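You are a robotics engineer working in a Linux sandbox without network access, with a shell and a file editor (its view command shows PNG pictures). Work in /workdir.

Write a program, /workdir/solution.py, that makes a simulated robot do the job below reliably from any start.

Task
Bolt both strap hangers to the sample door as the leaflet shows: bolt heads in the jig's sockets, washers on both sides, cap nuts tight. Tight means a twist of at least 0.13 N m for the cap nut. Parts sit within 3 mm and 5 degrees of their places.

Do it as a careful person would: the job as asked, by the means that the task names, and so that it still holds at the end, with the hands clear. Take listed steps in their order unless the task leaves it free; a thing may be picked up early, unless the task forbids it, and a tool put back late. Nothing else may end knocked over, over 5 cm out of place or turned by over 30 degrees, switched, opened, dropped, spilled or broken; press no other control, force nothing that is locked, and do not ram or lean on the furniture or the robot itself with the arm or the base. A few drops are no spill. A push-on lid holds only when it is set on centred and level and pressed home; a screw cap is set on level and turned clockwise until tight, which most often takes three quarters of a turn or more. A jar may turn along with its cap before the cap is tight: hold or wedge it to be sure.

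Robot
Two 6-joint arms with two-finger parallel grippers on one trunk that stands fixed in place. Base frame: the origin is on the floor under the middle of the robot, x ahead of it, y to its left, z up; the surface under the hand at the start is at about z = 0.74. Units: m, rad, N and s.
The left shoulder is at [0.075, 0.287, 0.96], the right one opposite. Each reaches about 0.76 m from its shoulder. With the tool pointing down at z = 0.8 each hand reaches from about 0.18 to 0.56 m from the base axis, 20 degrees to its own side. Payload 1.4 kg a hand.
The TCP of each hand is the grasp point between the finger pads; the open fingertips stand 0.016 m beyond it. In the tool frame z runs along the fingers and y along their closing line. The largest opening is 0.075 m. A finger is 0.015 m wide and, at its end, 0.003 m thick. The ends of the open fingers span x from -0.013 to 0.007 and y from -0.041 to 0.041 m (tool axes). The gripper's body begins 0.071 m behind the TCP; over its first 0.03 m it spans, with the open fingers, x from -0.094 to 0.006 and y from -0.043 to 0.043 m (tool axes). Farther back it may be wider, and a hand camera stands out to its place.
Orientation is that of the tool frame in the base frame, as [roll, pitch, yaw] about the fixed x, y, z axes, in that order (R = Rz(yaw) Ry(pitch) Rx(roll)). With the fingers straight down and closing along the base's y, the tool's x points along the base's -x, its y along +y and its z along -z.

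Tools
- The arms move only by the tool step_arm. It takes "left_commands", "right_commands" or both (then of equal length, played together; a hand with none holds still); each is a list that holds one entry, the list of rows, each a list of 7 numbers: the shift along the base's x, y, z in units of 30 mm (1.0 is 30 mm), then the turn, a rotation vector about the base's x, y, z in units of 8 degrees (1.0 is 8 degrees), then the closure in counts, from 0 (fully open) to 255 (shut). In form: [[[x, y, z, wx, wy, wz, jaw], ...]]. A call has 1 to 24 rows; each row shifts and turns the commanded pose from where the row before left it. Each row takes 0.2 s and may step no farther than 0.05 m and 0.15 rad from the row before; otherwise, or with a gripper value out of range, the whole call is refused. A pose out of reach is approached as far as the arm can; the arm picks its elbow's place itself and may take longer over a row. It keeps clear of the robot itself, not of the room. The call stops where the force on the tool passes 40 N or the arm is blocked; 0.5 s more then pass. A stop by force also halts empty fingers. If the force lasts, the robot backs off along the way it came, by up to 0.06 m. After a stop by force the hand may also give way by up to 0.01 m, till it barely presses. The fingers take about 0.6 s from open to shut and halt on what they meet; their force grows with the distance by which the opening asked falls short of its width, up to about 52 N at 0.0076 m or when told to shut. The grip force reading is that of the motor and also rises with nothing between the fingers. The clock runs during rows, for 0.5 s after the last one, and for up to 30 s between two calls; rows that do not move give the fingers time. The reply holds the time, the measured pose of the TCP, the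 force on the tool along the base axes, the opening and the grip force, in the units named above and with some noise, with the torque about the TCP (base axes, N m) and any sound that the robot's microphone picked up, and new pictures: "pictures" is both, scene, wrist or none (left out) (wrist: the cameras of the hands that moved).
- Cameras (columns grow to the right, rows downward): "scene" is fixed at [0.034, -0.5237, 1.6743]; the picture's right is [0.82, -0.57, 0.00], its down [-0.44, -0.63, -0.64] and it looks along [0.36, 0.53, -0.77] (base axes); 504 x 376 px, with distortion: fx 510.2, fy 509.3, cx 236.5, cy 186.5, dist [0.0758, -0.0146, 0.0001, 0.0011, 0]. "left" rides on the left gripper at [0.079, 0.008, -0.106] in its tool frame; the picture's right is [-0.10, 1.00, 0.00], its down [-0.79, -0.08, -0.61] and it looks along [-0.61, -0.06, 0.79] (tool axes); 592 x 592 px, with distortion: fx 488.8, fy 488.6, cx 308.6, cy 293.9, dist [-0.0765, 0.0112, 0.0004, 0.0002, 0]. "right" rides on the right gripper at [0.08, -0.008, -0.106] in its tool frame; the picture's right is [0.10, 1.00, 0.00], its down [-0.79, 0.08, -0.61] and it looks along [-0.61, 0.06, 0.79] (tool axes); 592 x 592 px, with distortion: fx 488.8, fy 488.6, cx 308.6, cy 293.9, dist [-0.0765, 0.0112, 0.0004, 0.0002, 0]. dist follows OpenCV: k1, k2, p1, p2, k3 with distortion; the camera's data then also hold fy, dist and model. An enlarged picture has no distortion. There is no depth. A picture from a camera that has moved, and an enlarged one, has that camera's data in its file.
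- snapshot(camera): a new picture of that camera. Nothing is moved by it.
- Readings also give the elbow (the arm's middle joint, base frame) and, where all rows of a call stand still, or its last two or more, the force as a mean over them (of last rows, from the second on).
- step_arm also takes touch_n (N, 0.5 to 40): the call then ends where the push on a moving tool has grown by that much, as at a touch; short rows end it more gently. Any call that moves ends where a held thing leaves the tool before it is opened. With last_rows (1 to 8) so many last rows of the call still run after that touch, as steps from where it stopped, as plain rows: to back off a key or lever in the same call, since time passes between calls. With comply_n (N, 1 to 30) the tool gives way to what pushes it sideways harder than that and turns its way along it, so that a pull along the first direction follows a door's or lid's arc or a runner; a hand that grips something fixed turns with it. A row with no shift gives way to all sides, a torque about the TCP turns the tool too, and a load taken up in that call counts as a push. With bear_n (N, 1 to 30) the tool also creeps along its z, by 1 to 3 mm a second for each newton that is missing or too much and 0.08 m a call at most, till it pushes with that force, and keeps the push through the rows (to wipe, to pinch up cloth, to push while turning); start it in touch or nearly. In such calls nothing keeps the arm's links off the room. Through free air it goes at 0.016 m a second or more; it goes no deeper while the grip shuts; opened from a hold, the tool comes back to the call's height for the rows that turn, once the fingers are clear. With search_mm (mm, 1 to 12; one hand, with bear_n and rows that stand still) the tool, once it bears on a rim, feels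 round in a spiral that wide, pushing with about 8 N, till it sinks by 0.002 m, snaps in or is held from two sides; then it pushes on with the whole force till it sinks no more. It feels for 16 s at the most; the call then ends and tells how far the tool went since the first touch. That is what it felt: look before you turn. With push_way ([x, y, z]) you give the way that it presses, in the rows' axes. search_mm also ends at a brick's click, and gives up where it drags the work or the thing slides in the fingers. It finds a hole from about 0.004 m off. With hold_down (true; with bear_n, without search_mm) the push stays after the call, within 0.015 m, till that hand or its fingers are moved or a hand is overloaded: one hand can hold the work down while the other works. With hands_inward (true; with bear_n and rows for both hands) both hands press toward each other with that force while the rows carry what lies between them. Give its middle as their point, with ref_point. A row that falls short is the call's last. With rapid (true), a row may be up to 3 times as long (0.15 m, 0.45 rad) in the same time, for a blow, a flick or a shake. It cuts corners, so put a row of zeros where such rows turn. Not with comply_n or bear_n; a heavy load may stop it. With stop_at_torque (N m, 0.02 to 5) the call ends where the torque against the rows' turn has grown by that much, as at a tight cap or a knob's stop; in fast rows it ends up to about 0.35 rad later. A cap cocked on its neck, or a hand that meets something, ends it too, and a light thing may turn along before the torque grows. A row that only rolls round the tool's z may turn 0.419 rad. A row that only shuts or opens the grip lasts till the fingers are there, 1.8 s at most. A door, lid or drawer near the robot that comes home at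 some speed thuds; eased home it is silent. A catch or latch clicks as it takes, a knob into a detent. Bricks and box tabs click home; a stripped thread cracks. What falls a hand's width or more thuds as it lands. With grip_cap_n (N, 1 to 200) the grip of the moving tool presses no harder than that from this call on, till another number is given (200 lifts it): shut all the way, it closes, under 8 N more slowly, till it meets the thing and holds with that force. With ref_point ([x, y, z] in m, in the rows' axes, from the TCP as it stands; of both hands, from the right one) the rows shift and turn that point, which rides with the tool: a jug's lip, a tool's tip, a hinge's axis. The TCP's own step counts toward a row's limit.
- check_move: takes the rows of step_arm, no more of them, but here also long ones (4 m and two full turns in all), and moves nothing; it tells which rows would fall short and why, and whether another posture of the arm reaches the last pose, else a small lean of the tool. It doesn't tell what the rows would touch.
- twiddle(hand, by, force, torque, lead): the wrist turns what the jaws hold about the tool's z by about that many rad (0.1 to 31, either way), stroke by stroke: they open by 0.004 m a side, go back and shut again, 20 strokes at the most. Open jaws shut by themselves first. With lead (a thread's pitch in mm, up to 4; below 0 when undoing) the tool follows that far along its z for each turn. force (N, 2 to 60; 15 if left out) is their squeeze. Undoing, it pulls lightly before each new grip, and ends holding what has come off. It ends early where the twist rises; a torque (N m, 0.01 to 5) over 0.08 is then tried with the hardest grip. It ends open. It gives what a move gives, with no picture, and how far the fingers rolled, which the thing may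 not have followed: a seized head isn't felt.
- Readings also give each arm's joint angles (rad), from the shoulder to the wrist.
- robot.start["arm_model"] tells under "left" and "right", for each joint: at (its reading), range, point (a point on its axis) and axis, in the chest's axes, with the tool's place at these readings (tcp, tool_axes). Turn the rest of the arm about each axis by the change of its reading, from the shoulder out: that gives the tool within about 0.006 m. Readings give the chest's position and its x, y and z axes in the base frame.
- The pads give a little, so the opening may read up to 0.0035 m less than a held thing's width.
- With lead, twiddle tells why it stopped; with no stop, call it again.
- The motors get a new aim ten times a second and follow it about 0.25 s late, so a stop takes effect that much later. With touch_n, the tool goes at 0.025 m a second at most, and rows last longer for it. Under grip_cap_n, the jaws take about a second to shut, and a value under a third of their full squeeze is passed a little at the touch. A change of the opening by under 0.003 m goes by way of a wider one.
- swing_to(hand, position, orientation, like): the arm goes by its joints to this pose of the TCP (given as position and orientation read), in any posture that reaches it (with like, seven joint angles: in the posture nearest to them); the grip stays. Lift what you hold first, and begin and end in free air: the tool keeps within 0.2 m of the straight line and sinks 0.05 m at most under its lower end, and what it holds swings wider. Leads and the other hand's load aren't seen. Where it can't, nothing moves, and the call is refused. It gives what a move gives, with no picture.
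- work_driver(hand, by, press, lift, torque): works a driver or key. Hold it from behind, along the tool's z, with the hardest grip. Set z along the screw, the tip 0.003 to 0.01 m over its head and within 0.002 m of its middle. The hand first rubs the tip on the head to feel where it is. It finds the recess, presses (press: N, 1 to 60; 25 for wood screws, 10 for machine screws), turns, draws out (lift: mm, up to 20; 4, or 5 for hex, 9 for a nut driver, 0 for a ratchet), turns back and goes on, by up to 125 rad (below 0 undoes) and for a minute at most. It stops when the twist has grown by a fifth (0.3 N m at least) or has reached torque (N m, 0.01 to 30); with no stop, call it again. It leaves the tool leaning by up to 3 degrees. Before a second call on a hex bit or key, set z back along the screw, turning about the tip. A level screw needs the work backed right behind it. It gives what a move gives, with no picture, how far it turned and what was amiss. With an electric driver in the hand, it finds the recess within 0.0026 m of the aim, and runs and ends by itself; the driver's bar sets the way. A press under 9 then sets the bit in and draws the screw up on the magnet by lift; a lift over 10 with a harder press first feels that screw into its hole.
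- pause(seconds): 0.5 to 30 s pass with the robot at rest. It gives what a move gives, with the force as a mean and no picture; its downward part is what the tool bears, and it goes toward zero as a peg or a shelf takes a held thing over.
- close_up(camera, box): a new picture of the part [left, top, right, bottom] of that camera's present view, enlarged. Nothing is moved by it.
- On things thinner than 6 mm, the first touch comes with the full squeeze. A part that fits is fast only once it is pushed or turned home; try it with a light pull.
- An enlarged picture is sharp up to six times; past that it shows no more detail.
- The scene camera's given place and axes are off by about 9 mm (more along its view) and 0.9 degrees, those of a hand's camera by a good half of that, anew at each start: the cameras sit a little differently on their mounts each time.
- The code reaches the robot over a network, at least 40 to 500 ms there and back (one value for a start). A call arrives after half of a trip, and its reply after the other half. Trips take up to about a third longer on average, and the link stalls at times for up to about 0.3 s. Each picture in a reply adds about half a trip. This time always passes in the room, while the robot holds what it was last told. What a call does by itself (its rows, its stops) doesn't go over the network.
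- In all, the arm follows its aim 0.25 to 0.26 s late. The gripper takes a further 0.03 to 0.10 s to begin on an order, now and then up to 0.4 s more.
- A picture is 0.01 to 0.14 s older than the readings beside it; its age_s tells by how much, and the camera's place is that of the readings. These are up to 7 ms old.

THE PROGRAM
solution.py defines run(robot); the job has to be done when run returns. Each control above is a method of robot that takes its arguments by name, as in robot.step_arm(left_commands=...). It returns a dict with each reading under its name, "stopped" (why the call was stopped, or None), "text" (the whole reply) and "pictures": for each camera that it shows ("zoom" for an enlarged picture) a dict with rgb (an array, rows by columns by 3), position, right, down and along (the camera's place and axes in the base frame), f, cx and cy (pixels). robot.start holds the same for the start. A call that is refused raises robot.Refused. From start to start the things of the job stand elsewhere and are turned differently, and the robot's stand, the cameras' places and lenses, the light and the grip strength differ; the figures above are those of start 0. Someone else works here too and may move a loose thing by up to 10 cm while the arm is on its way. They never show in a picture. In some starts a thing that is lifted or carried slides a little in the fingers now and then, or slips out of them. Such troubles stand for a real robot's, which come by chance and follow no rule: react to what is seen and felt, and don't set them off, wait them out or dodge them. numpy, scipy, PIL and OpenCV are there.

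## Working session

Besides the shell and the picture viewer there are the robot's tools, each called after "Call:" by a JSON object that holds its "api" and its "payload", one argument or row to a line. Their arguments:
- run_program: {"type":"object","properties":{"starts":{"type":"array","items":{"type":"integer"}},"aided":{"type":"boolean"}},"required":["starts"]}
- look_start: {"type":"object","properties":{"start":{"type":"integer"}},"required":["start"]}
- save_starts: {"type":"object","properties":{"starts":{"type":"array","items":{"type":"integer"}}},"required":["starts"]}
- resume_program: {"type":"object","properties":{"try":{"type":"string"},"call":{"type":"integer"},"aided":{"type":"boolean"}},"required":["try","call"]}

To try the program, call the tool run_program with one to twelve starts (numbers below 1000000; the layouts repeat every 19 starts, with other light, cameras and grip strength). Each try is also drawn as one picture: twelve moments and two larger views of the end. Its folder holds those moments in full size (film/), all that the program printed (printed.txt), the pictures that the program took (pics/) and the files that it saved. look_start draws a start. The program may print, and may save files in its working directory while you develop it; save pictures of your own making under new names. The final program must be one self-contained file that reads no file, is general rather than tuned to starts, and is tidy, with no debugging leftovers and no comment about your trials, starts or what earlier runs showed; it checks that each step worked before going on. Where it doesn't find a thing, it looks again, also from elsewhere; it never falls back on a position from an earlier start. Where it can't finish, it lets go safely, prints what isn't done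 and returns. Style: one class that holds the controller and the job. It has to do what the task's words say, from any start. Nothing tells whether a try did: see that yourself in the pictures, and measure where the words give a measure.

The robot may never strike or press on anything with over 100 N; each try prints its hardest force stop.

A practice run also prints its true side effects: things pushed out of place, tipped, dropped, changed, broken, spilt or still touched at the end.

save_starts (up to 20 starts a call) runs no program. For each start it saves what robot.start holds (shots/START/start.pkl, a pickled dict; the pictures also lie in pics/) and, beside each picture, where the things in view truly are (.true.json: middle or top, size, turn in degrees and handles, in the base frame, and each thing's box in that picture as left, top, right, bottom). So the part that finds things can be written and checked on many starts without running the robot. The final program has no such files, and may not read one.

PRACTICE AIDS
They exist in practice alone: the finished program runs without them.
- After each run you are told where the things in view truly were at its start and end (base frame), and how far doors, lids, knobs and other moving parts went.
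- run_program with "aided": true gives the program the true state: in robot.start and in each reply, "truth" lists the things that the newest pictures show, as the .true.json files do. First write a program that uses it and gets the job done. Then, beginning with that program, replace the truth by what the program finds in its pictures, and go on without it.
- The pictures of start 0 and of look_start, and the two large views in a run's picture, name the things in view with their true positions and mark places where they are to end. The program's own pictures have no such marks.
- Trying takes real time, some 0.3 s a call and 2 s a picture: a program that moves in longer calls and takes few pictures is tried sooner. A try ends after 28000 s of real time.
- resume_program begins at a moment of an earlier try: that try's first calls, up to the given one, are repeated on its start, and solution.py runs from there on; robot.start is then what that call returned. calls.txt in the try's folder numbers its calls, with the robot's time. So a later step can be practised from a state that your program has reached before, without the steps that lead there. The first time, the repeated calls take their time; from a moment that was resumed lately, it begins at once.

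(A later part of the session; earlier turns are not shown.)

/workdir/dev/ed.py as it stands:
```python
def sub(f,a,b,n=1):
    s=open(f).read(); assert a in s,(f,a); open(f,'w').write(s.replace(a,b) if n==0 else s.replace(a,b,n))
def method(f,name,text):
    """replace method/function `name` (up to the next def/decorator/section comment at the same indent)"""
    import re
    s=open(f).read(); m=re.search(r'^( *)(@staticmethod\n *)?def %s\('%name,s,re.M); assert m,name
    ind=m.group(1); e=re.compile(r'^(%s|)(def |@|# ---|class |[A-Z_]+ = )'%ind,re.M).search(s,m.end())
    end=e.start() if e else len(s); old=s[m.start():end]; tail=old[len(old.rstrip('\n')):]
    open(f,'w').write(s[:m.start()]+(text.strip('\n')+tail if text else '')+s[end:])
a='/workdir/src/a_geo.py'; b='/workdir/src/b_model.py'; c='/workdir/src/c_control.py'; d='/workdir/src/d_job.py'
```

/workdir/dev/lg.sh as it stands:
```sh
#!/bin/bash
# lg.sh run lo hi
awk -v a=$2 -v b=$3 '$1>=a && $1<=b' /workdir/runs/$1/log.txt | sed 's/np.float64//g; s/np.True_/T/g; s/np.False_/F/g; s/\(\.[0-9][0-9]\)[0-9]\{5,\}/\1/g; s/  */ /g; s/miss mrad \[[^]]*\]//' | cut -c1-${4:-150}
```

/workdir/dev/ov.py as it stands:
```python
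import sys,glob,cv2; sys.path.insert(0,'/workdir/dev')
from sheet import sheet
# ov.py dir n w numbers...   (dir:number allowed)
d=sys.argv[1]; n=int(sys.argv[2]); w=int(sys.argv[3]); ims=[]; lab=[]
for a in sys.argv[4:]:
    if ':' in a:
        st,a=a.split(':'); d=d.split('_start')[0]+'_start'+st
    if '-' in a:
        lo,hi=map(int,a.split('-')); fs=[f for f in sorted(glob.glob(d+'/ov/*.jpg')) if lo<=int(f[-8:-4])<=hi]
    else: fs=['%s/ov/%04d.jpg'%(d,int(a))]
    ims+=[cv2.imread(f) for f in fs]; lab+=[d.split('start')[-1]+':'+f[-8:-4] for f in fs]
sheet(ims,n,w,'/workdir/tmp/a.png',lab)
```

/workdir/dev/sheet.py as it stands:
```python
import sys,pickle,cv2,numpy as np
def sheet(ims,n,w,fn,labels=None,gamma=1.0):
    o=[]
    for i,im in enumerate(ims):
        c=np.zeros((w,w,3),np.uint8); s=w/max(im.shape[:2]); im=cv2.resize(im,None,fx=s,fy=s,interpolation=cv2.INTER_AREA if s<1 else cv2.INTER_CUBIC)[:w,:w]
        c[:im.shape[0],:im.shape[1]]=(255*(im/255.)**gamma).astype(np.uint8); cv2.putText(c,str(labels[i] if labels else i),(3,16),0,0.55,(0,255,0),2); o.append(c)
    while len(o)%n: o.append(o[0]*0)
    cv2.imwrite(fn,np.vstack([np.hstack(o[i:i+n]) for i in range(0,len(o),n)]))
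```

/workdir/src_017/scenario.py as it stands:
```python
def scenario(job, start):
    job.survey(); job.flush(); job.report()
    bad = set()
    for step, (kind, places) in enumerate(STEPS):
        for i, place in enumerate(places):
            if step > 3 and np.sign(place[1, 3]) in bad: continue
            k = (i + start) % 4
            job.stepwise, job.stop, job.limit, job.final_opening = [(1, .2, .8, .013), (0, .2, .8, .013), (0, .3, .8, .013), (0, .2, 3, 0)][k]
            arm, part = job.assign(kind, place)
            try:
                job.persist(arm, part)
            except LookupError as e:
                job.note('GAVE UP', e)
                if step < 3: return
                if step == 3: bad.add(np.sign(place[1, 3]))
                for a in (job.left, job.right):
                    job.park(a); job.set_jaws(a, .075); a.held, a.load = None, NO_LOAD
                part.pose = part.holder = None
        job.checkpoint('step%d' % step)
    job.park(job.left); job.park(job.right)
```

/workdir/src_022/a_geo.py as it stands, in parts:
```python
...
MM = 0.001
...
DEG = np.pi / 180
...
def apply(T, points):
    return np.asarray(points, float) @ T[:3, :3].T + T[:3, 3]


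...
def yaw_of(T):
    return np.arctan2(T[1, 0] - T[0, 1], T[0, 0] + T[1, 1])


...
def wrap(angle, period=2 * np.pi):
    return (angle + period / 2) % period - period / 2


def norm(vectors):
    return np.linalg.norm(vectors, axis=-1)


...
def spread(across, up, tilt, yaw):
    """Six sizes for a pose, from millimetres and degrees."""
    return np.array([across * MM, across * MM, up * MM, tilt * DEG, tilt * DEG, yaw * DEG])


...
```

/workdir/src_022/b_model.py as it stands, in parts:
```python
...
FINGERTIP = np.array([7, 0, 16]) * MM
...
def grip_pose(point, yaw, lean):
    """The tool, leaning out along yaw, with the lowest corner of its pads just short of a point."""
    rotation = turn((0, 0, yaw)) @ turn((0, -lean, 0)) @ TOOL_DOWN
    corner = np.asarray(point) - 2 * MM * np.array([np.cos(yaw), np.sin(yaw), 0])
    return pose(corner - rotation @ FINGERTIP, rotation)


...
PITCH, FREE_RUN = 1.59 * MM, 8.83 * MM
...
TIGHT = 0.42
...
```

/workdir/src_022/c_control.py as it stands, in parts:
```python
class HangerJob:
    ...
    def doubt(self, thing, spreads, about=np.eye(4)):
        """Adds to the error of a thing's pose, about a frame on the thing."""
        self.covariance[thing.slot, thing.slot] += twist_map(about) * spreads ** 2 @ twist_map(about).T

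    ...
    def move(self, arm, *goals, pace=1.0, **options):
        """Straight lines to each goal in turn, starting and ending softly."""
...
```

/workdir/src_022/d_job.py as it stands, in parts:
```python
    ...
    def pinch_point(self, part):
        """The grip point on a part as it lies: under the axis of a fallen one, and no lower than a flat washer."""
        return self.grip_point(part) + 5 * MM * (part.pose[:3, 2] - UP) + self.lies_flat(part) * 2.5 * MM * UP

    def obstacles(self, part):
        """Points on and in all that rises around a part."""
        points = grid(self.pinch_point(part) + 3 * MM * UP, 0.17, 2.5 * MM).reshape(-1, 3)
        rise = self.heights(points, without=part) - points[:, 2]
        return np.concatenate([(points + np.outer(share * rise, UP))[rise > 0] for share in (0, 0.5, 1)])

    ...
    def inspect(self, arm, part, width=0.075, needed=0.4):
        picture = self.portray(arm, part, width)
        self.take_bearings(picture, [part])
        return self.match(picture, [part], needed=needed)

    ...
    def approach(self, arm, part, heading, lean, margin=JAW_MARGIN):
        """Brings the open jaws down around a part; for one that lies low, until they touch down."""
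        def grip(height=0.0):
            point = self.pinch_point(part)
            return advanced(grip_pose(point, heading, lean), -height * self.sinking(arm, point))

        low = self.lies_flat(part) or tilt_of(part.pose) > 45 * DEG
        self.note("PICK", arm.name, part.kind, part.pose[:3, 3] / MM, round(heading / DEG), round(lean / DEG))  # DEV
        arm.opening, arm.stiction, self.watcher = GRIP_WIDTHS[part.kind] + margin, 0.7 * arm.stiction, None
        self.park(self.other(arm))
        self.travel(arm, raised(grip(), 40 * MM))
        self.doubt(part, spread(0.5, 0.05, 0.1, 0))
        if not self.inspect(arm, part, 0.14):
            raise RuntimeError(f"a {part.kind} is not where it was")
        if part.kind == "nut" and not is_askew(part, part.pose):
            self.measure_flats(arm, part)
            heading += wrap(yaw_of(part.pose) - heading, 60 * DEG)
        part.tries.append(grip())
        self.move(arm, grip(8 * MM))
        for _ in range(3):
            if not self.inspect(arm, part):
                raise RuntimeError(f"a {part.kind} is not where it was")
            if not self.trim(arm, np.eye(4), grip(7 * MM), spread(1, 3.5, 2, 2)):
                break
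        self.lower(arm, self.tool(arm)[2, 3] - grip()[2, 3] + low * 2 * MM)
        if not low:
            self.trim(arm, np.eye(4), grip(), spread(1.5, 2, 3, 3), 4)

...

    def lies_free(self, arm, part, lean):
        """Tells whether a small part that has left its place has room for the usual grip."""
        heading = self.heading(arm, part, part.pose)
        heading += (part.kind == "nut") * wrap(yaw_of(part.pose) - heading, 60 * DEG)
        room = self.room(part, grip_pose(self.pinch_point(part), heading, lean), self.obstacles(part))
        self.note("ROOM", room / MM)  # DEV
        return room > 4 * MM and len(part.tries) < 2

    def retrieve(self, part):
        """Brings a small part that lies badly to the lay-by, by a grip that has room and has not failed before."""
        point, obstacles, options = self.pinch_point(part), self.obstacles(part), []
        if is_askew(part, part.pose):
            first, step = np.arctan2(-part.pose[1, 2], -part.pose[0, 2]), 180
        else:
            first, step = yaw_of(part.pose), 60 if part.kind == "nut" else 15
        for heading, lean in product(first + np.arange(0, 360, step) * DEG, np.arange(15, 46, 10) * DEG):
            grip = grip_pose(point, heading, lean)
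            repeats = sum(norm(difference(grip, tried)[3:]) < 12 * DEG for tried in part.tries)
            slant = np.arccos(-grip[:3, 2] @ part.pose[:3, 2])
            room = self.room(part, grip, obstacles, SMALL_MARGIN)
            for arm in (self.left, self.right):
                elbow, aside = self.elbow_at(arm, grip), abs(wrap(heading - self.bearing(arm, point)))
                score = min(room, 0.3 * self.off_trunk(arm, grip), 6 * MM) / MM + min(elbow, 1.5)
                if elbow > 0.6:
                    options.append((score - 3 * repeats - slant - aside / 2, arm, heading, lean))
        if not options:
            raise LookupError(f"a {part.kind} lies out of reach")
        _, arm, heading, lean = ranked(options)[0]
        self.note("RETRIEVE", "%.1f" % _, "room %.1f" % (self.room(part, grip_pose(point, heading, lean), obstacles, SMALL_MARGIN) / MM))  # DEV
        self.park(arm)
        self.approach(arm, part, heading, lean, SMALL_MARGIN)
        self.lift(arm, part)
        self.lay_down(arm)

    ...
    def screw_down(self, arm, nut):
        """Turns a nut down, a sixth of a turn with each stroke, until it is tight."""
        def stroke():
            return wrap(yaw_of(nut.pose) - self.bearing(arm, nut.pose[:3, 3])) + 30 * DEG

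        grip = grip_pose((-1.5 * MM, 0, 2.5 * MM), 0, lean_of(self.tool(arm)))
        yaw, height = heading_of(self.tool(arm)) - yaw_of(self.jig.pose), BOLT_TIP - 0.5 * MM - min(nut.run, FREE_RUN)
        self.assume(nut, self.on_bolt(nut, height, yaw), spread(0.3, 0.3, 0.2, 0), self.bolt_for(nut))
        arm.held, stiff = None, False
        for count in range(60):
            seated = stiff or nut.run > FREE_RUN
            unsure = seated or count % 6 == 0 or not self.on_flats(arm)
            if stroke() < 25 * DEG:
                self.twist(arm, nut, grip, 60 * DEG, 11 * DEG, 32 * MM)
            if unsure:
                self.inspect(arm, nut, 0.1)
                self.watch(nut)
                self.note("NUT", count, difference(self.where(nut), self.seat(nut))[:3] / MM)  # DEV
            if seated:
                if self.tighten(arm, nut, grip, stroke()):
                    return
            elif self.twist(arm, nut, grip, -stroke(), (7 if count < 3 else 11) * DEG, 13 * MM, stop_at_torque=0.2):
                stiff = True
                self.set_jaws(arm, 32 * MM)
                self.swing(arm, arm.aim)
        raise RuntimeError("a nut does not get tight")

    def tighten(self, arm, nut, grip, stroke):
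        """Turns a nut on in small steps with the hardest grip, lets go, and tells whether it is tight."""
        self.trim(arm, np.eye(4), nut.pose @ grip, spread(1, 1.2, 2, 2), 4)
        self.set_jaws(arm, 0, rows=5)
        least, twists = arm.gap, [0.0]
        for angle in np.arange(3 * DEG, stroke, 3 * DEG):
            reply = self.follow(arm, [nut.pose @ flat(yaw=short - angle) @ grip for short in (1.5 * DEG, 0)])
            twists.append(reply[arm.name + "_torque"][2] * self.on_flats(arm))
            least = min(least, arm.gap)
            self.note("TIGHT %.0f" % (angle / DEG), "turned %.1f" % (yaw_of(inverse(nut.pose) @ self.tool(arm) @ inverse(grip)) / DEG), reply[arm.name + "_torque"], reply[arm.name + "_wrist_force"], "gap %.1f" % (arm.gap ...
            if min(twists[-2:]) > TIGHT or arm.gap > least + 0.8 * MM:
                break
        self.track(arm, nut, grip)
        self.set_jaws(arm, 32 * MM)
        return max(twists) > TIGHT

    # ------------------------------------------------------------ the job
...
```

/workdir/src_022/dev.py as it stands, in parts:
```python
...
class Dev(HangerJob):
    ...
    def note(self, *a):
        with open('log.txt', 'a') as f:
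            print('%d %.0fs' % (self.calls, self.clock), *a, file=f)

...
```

View /workdir/tmp/a1.png

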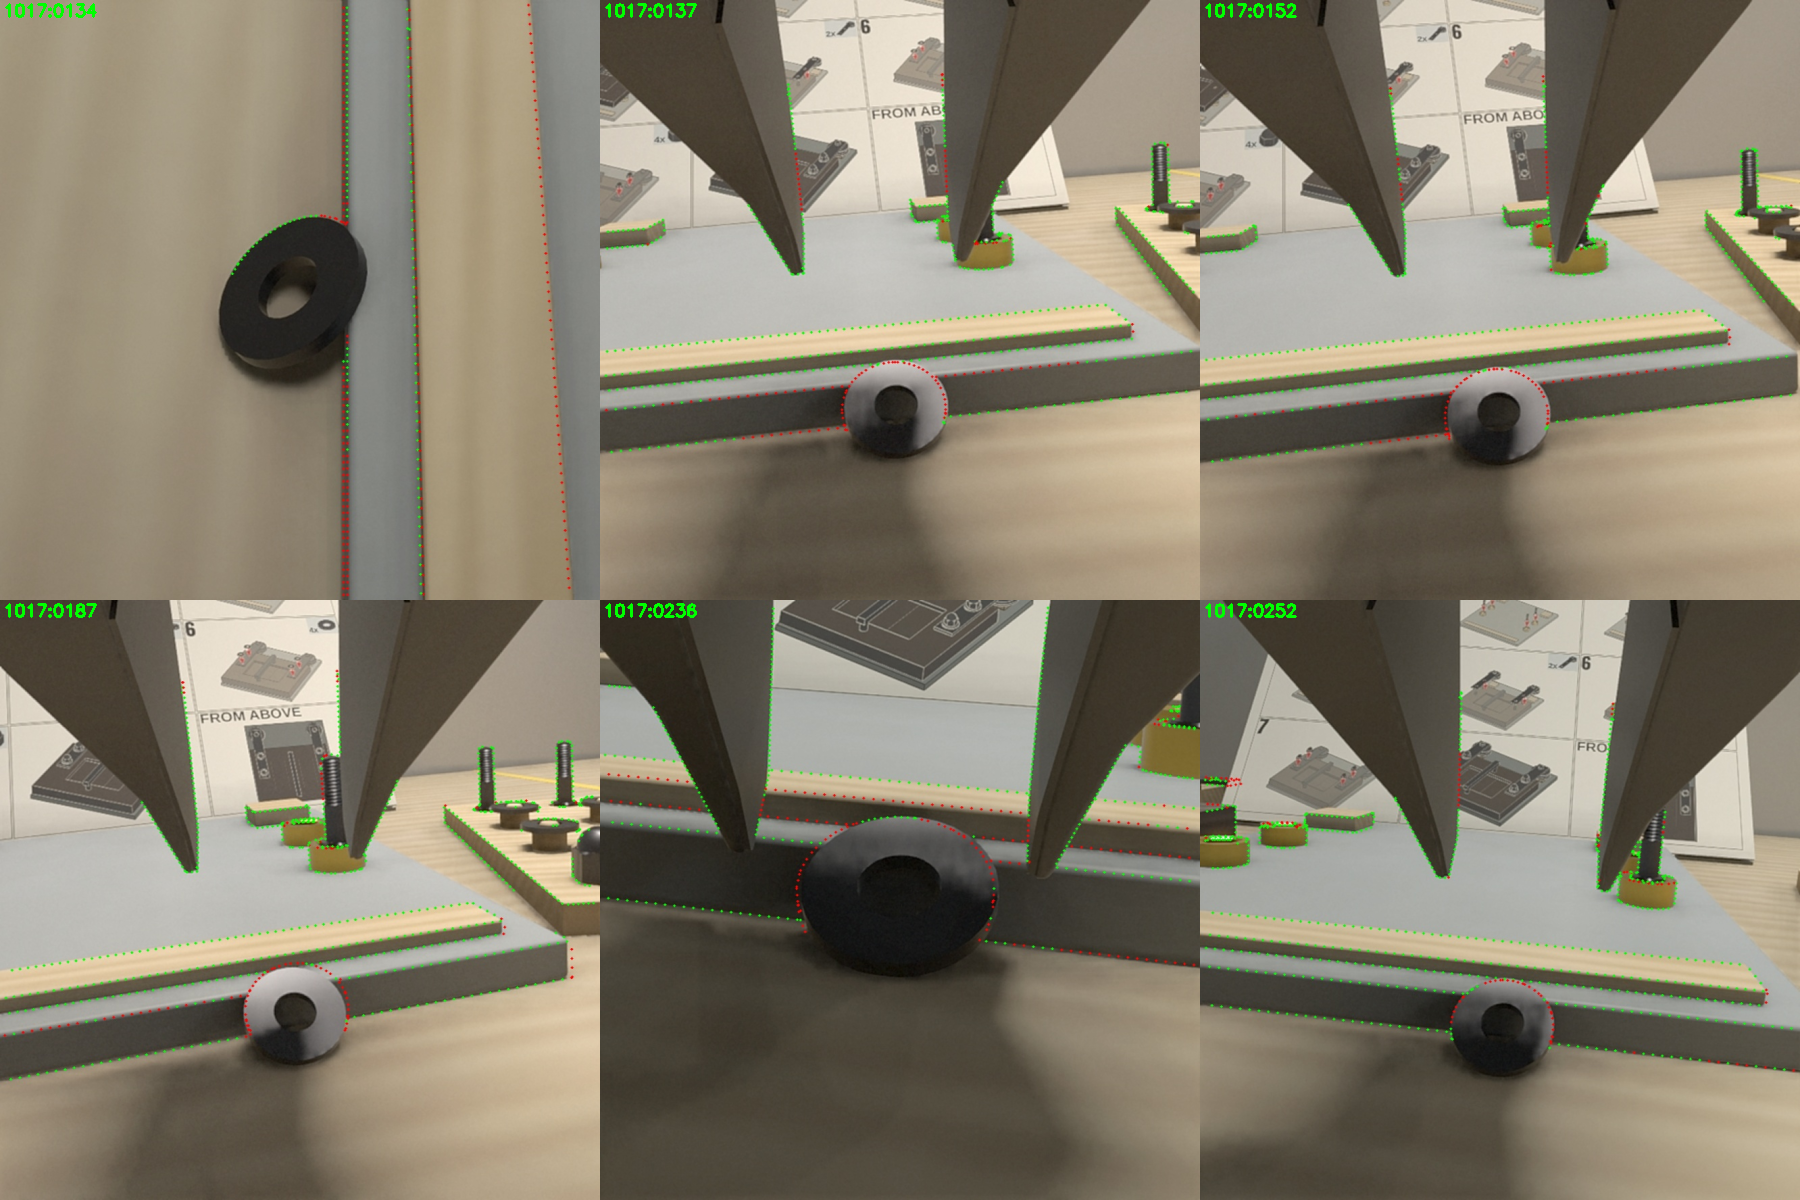

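```bash
cd /workdir && python dev/ov.py runs/022_start1012 3 600 150 155 161 162 167 173; dev/lg.sh 022_start1012 162 162 900;  dev/lg.sh 022_start1012 170 204 260 | grep pic
```

```text
162 321s pic 162 right f2840 finger:0.78 table:0.00(no) washer:0.23(no) washer:0.23(no) washer:0.86(no) washer:0.85(no) washer:0.84(no) washer:0.20(no) washer:0.89(no) washer:0.89(no) washer:0.89(no) washer:0.90(no) washer:0.90(no) washer:0.89(no) washer:0.90(no) washer:0.89(no) washer:0.89(no) washer:0.90(no) washer:0.90(no) washer:0.88(no) washer:0.89(no) washer:0.89(no) washer:0.87(no)
170 334s pic 170 right f1807 finger:0.00(no) table:0.67
171 334s pic 171 right f2919 finger:0.00(no) table:0.83 washer:0.18(no) washer:0.18(no)
173 350s pic 173 right f489 finger:0.84 table:0.84
174 350s pic 174 right f2047 finger:0.00(no) table:0.74
175 350s pic 175 right f2917 finger:0.00(no) table:0.75
176 350s pic 176 right f2922 finger:0.00(no) table:0.82
177 350s pic 177 right f2922 finger:0.00(no) table:0.00(no)
179 363s pic 179 right f489 finger:0.89 table:0.88
180 363s pic 180 right f2639 finger:0.00(no) table:0.83
181 363s pic 181 right f2817 finger:0.90 table:0.85
182 363s pic 182 right f2403 finger:0.00(no) table:0.84
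183 363s pic 183 right f2462 finger:0.65 table:0.81
186 380s pic 186 left f489 finger:0.85 table:0.80
187 380s pic 187 left f2909 finger:0.00(no) table:0.00(no)
188 380s pic 188 left f2909 finger:0.00(no) table:0.75
189 380s pic 189 left f2898 finger:0.83 table:0.00(no)
190 380s pic 190 left f2896 finger:0.88 table:0.78
193 397s pic 193 right f489 finger:0.88 table:0.84
194 397s pic 194 right f2883 finger:0.83 table:0.83 washer:0.35(no) washer:0.35(no) washer:0.90(no) washer:0.91(no) washer:0.90(no)
195 397s pic 195 right f2880 finger:0.84 table:0.83 washer:0.31(no) washer:0.31(no) washer:0.91(no) washer:0.91(no)
196 397s pic 196 right f2035 finger:0.00(no) table:0.66
197 397s pic 197 right f1844 finger:0.00(no) table:0.74
199 414s pic 199 right f489 finger:0.79 table:0.83
200 414s pic 200 right f2917 finger:0.00(no) table:0.73
201 414s pic 201 right f2917 finger:0.00(no) table:0.80
202 414s pic 202 right f2922 finger:0.00(no) table:0.00(no)
203 414s pic 203 right f1815 finger:0.00(no) table:0.74
```

View /workdir/tmp/a.png

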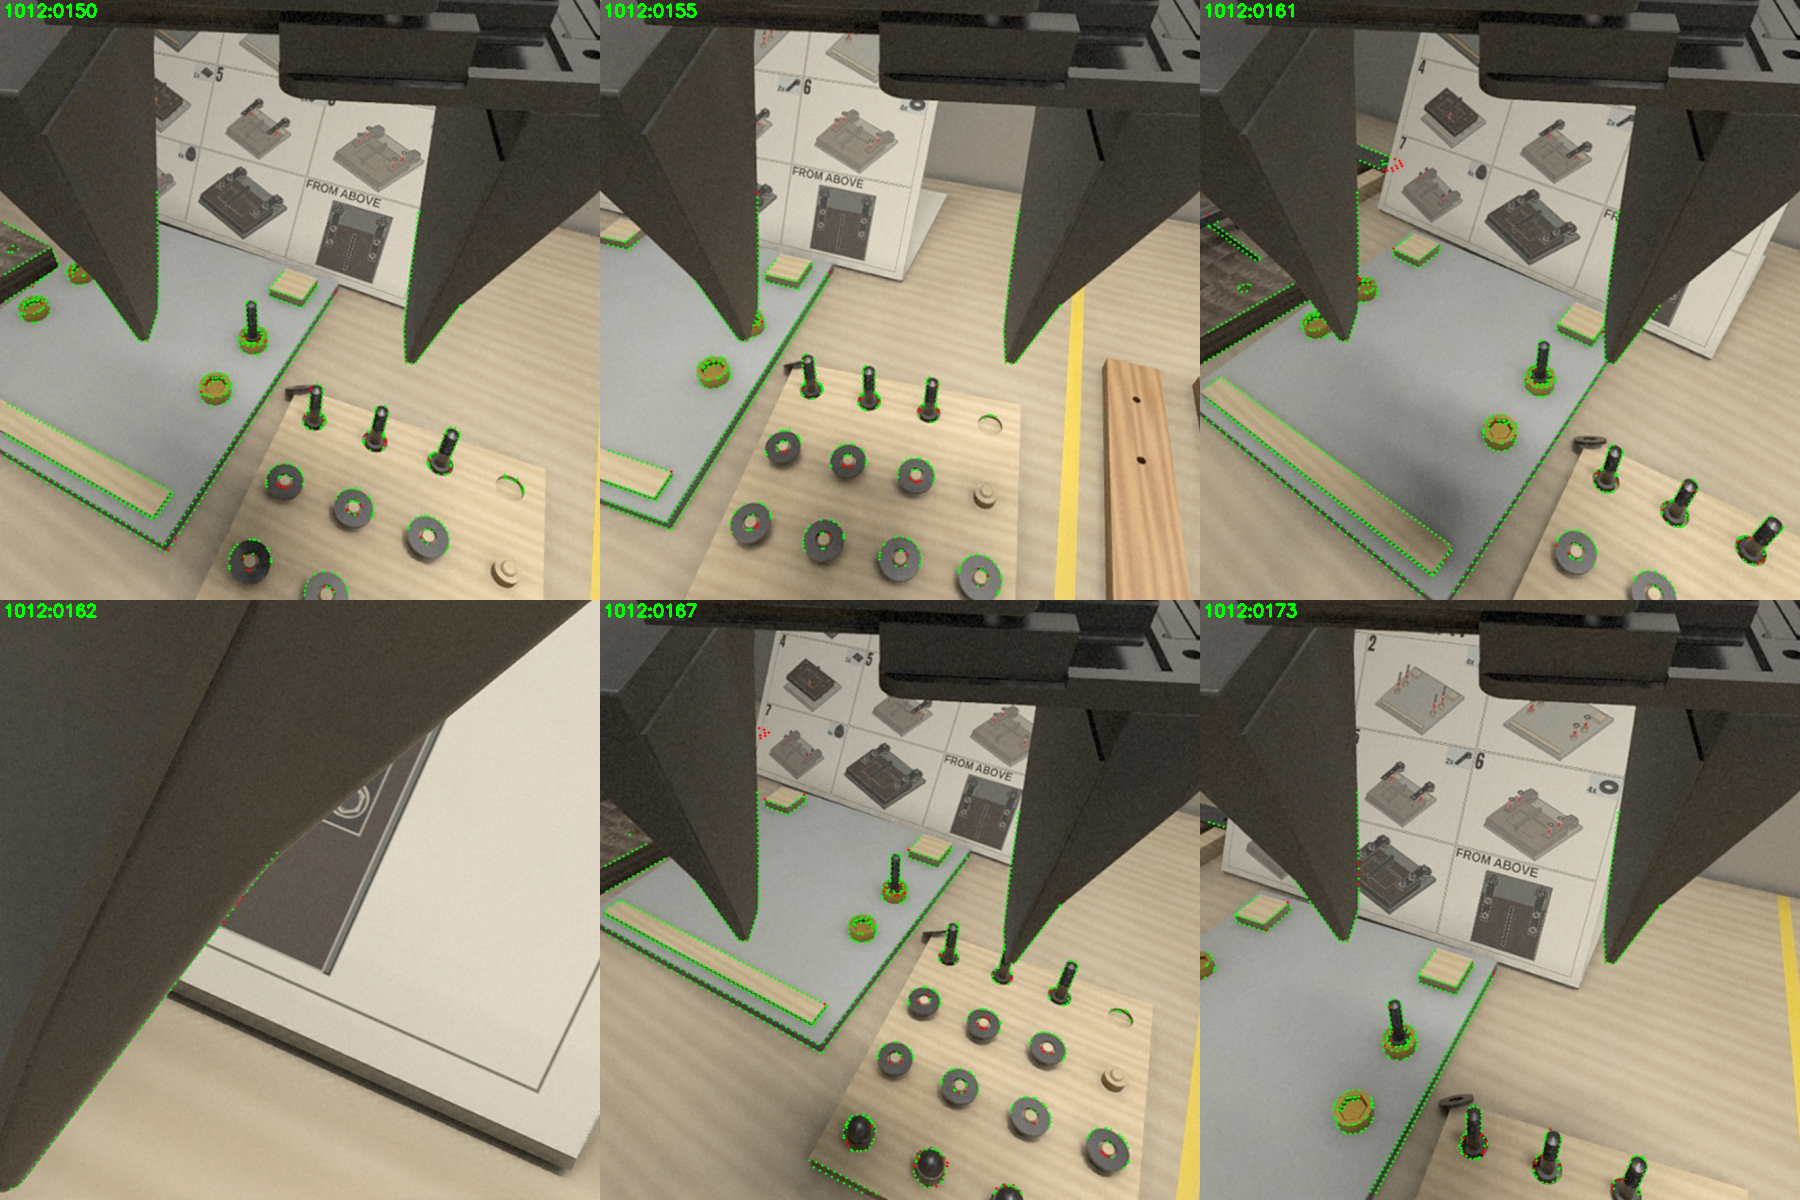

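```bash
cd /workdir && cat src/scenario.py && cat > tmp/e1.py <<'E'
import sys; sys.path.insert(0,'dev')
from ed import *
sub(d, """        self.doubt(part, spread(0.5, 0.05, 0.1, 0))
        if not self.inspect(arm, part, 0.14):""", """        self.doubt(part, spread(0.5, 0.05, 0.1, 0))
        part.tries.append(grip())
        if not self.inspect(arm, part, 0.14):""")
sub(d, """        part.tries.append(grip())
        self.move(arm, grip(8 * MM))""", """        self.move(arm, grip(8 * MM))""")
sub(d, """    def lies_free(self, arm, part, lean):
        \"\"\"Tells whether a small part that has left its place has room for the usual grip.\"\"\"
        heading = self.heading(arm, part, part.pose)
        heading += (part.kind == "nut") * wrap(yaw_of(part.pose) - heading, 60 * DEG)
        room = self.room(part, grip_pose(self.pinch_point(part), heading, lean), self.obstacles(part))
        self.note("ROOM", room / MM)  # DEV
        return room > 4 * MM and len(part.tries) < 2
""", """    def failed_grips(self, part):
        \"\"\"The grips that have failed on a part about where it lies now.\"\"\"
        return [grip for grip in part.tries if norm(apply(grip, FINGERTIP) - self.pinch_point(part)) < 25 * MM]

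    def lies_free(self, arm, part, lean):
        \"\"\"Tells whether a small part that has left its place has room for the usual grip.\"\"\"
        heading = self.heading(arm, part, part.pose)
        heading += (part.kind == "nut") * wrap(yaw_of(part.pose) - heading, 60 * DEG)
        room = self.room(part, grip_pose(self.pinch_point(part), heading, lean), self.obstacles(part))
        self.note("ROOM", room / MM)  # DEV
        return room > 4 * MM and len(self.failed_grips(part)) < 2
""")
sub(d, "< 12 * DEG for tried in part.tries)", "< 8 * DEG for tried in self.failed_grips(part))")
sub(d, """            if seated:
                if self.tighten(arm, nut, grip, stroke()):
                    return
""", """            if seated:
                twist = self.tighten(arm, nut, grip, stroke())
                if twist > TIGHT:
                    print(f"A nut is tight after {nut.run / PITCH:.1f} turns; the twist read {twist:.2f} N m.")
                    return
""")
sub(d, "lets go, and tells whether it is tight.", "lets go, and gives the greatest twist read.")
sub(d, "        return max(twists) > TIGHT\n", "        return max(twists)\n")
E
python tmp/e1.py && ./build.sh
```

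```text
def scenario(job, start):
    if start < 1000:
        return job.work()
    # practice of the recovery: the hand opens on the way
    job.survey(); job.flush(); job.report()
    rng = np.random.default_rng(start)
    todo = {}
    carry = job.carry
    def dropping(arm, T, *a, **k):
        how = todo.pop(arm.held.kind, None)
        if how:
            here, goal = job.tool(arm), T @ inverse(arm.held.pose)
            if how == 'mid':
                mid = advanced(here, difference(goal, here) * rng.uniform(.35, .8)); mid[2, 3] = TRAVEL_Z - .04 * (arm.held.kind == 'nut')
                job.travel(arm, mid @ pose(rotation=(0, rng.uniform(-.5, .5), 0)))
            elif how == 'lift':
                job.move(arm, shifted(here, np.r_[rng.uniform(-4, 10), rng.uniform(-6, 6), 0] * MM) @ pose(rotation=(0, rng.uniform(-.3, .3), 0)))
            elif how == 'edge':
                at = apply(job.jig.pose, np.array([-145 - (rng.uniform(-4, 1) if start % 2 else rng.uniform(3, 8)), rng.uniform(-60, 60), 17]) * MM)
                job.travel(arm, shifted(goal, at - T[:3, 3]))
            elif how == 'side':
                at = apply(job.jig.pose, np.array([-215, rng.uniform(-50, -10), 28]) * MM)
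                job.travel(arm, grip_pose(at, job.bearing(arm, at) - arm.side * 1.4, -40 * DEG))
            job.note('DROP', arm.held.kind, how, job.where(arm.held)[:3, 3] / MM)
            job.set_jaws(arm, .05)
            arm.held.pose, arm.held.holder = job.where(arm.held), None
            arm.held = None
            raise RuntimeError('dropped for practice')
        return carry(arm, T, *a, **k)
    job.carry = dropping
    for kind, step in (('bolt', 0), ('washer', 1), ('nut', 5)):
        todo[kind] = {'bolt': 'lift', 'washer': 'edge' if start % 4 else 'mid', 'nut': ('side', 'mid', 'lift')[start % 3]}[kind]
        if kind == 'washer':
            for t in job.things:
                if t.kind == 'bolt' and t.place is None: t.place = flat(9, 9)
        arm, part = job.assign(kind, STEPS[step][1][start % 4])
        try:
            if kind == 'nut':
                def fit_nut(arm, nut):
                    job.take(arm, nut, job.seat(nut))
                    job.carry(arm, job.seat(nut, BOLT_TIP + .025, job.facing(arm, job.seat(nut))))
                    job.lay_down(arm); job.in_place = lambda p: True
                job.fit_nut = fit_nut
            job.persist(arm, part)
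            job.note('DONE', kind)
        except (LookupError, RuntimeError) as e:
            job.note('GAVE UP', e); print('gave up', e)
            job.empty_hands()
            if kind == 'bolt': return
            if part.pose is None: job.assume(part, job.seat(part), spread(1, 1, 1, 1))
2077 lines
```

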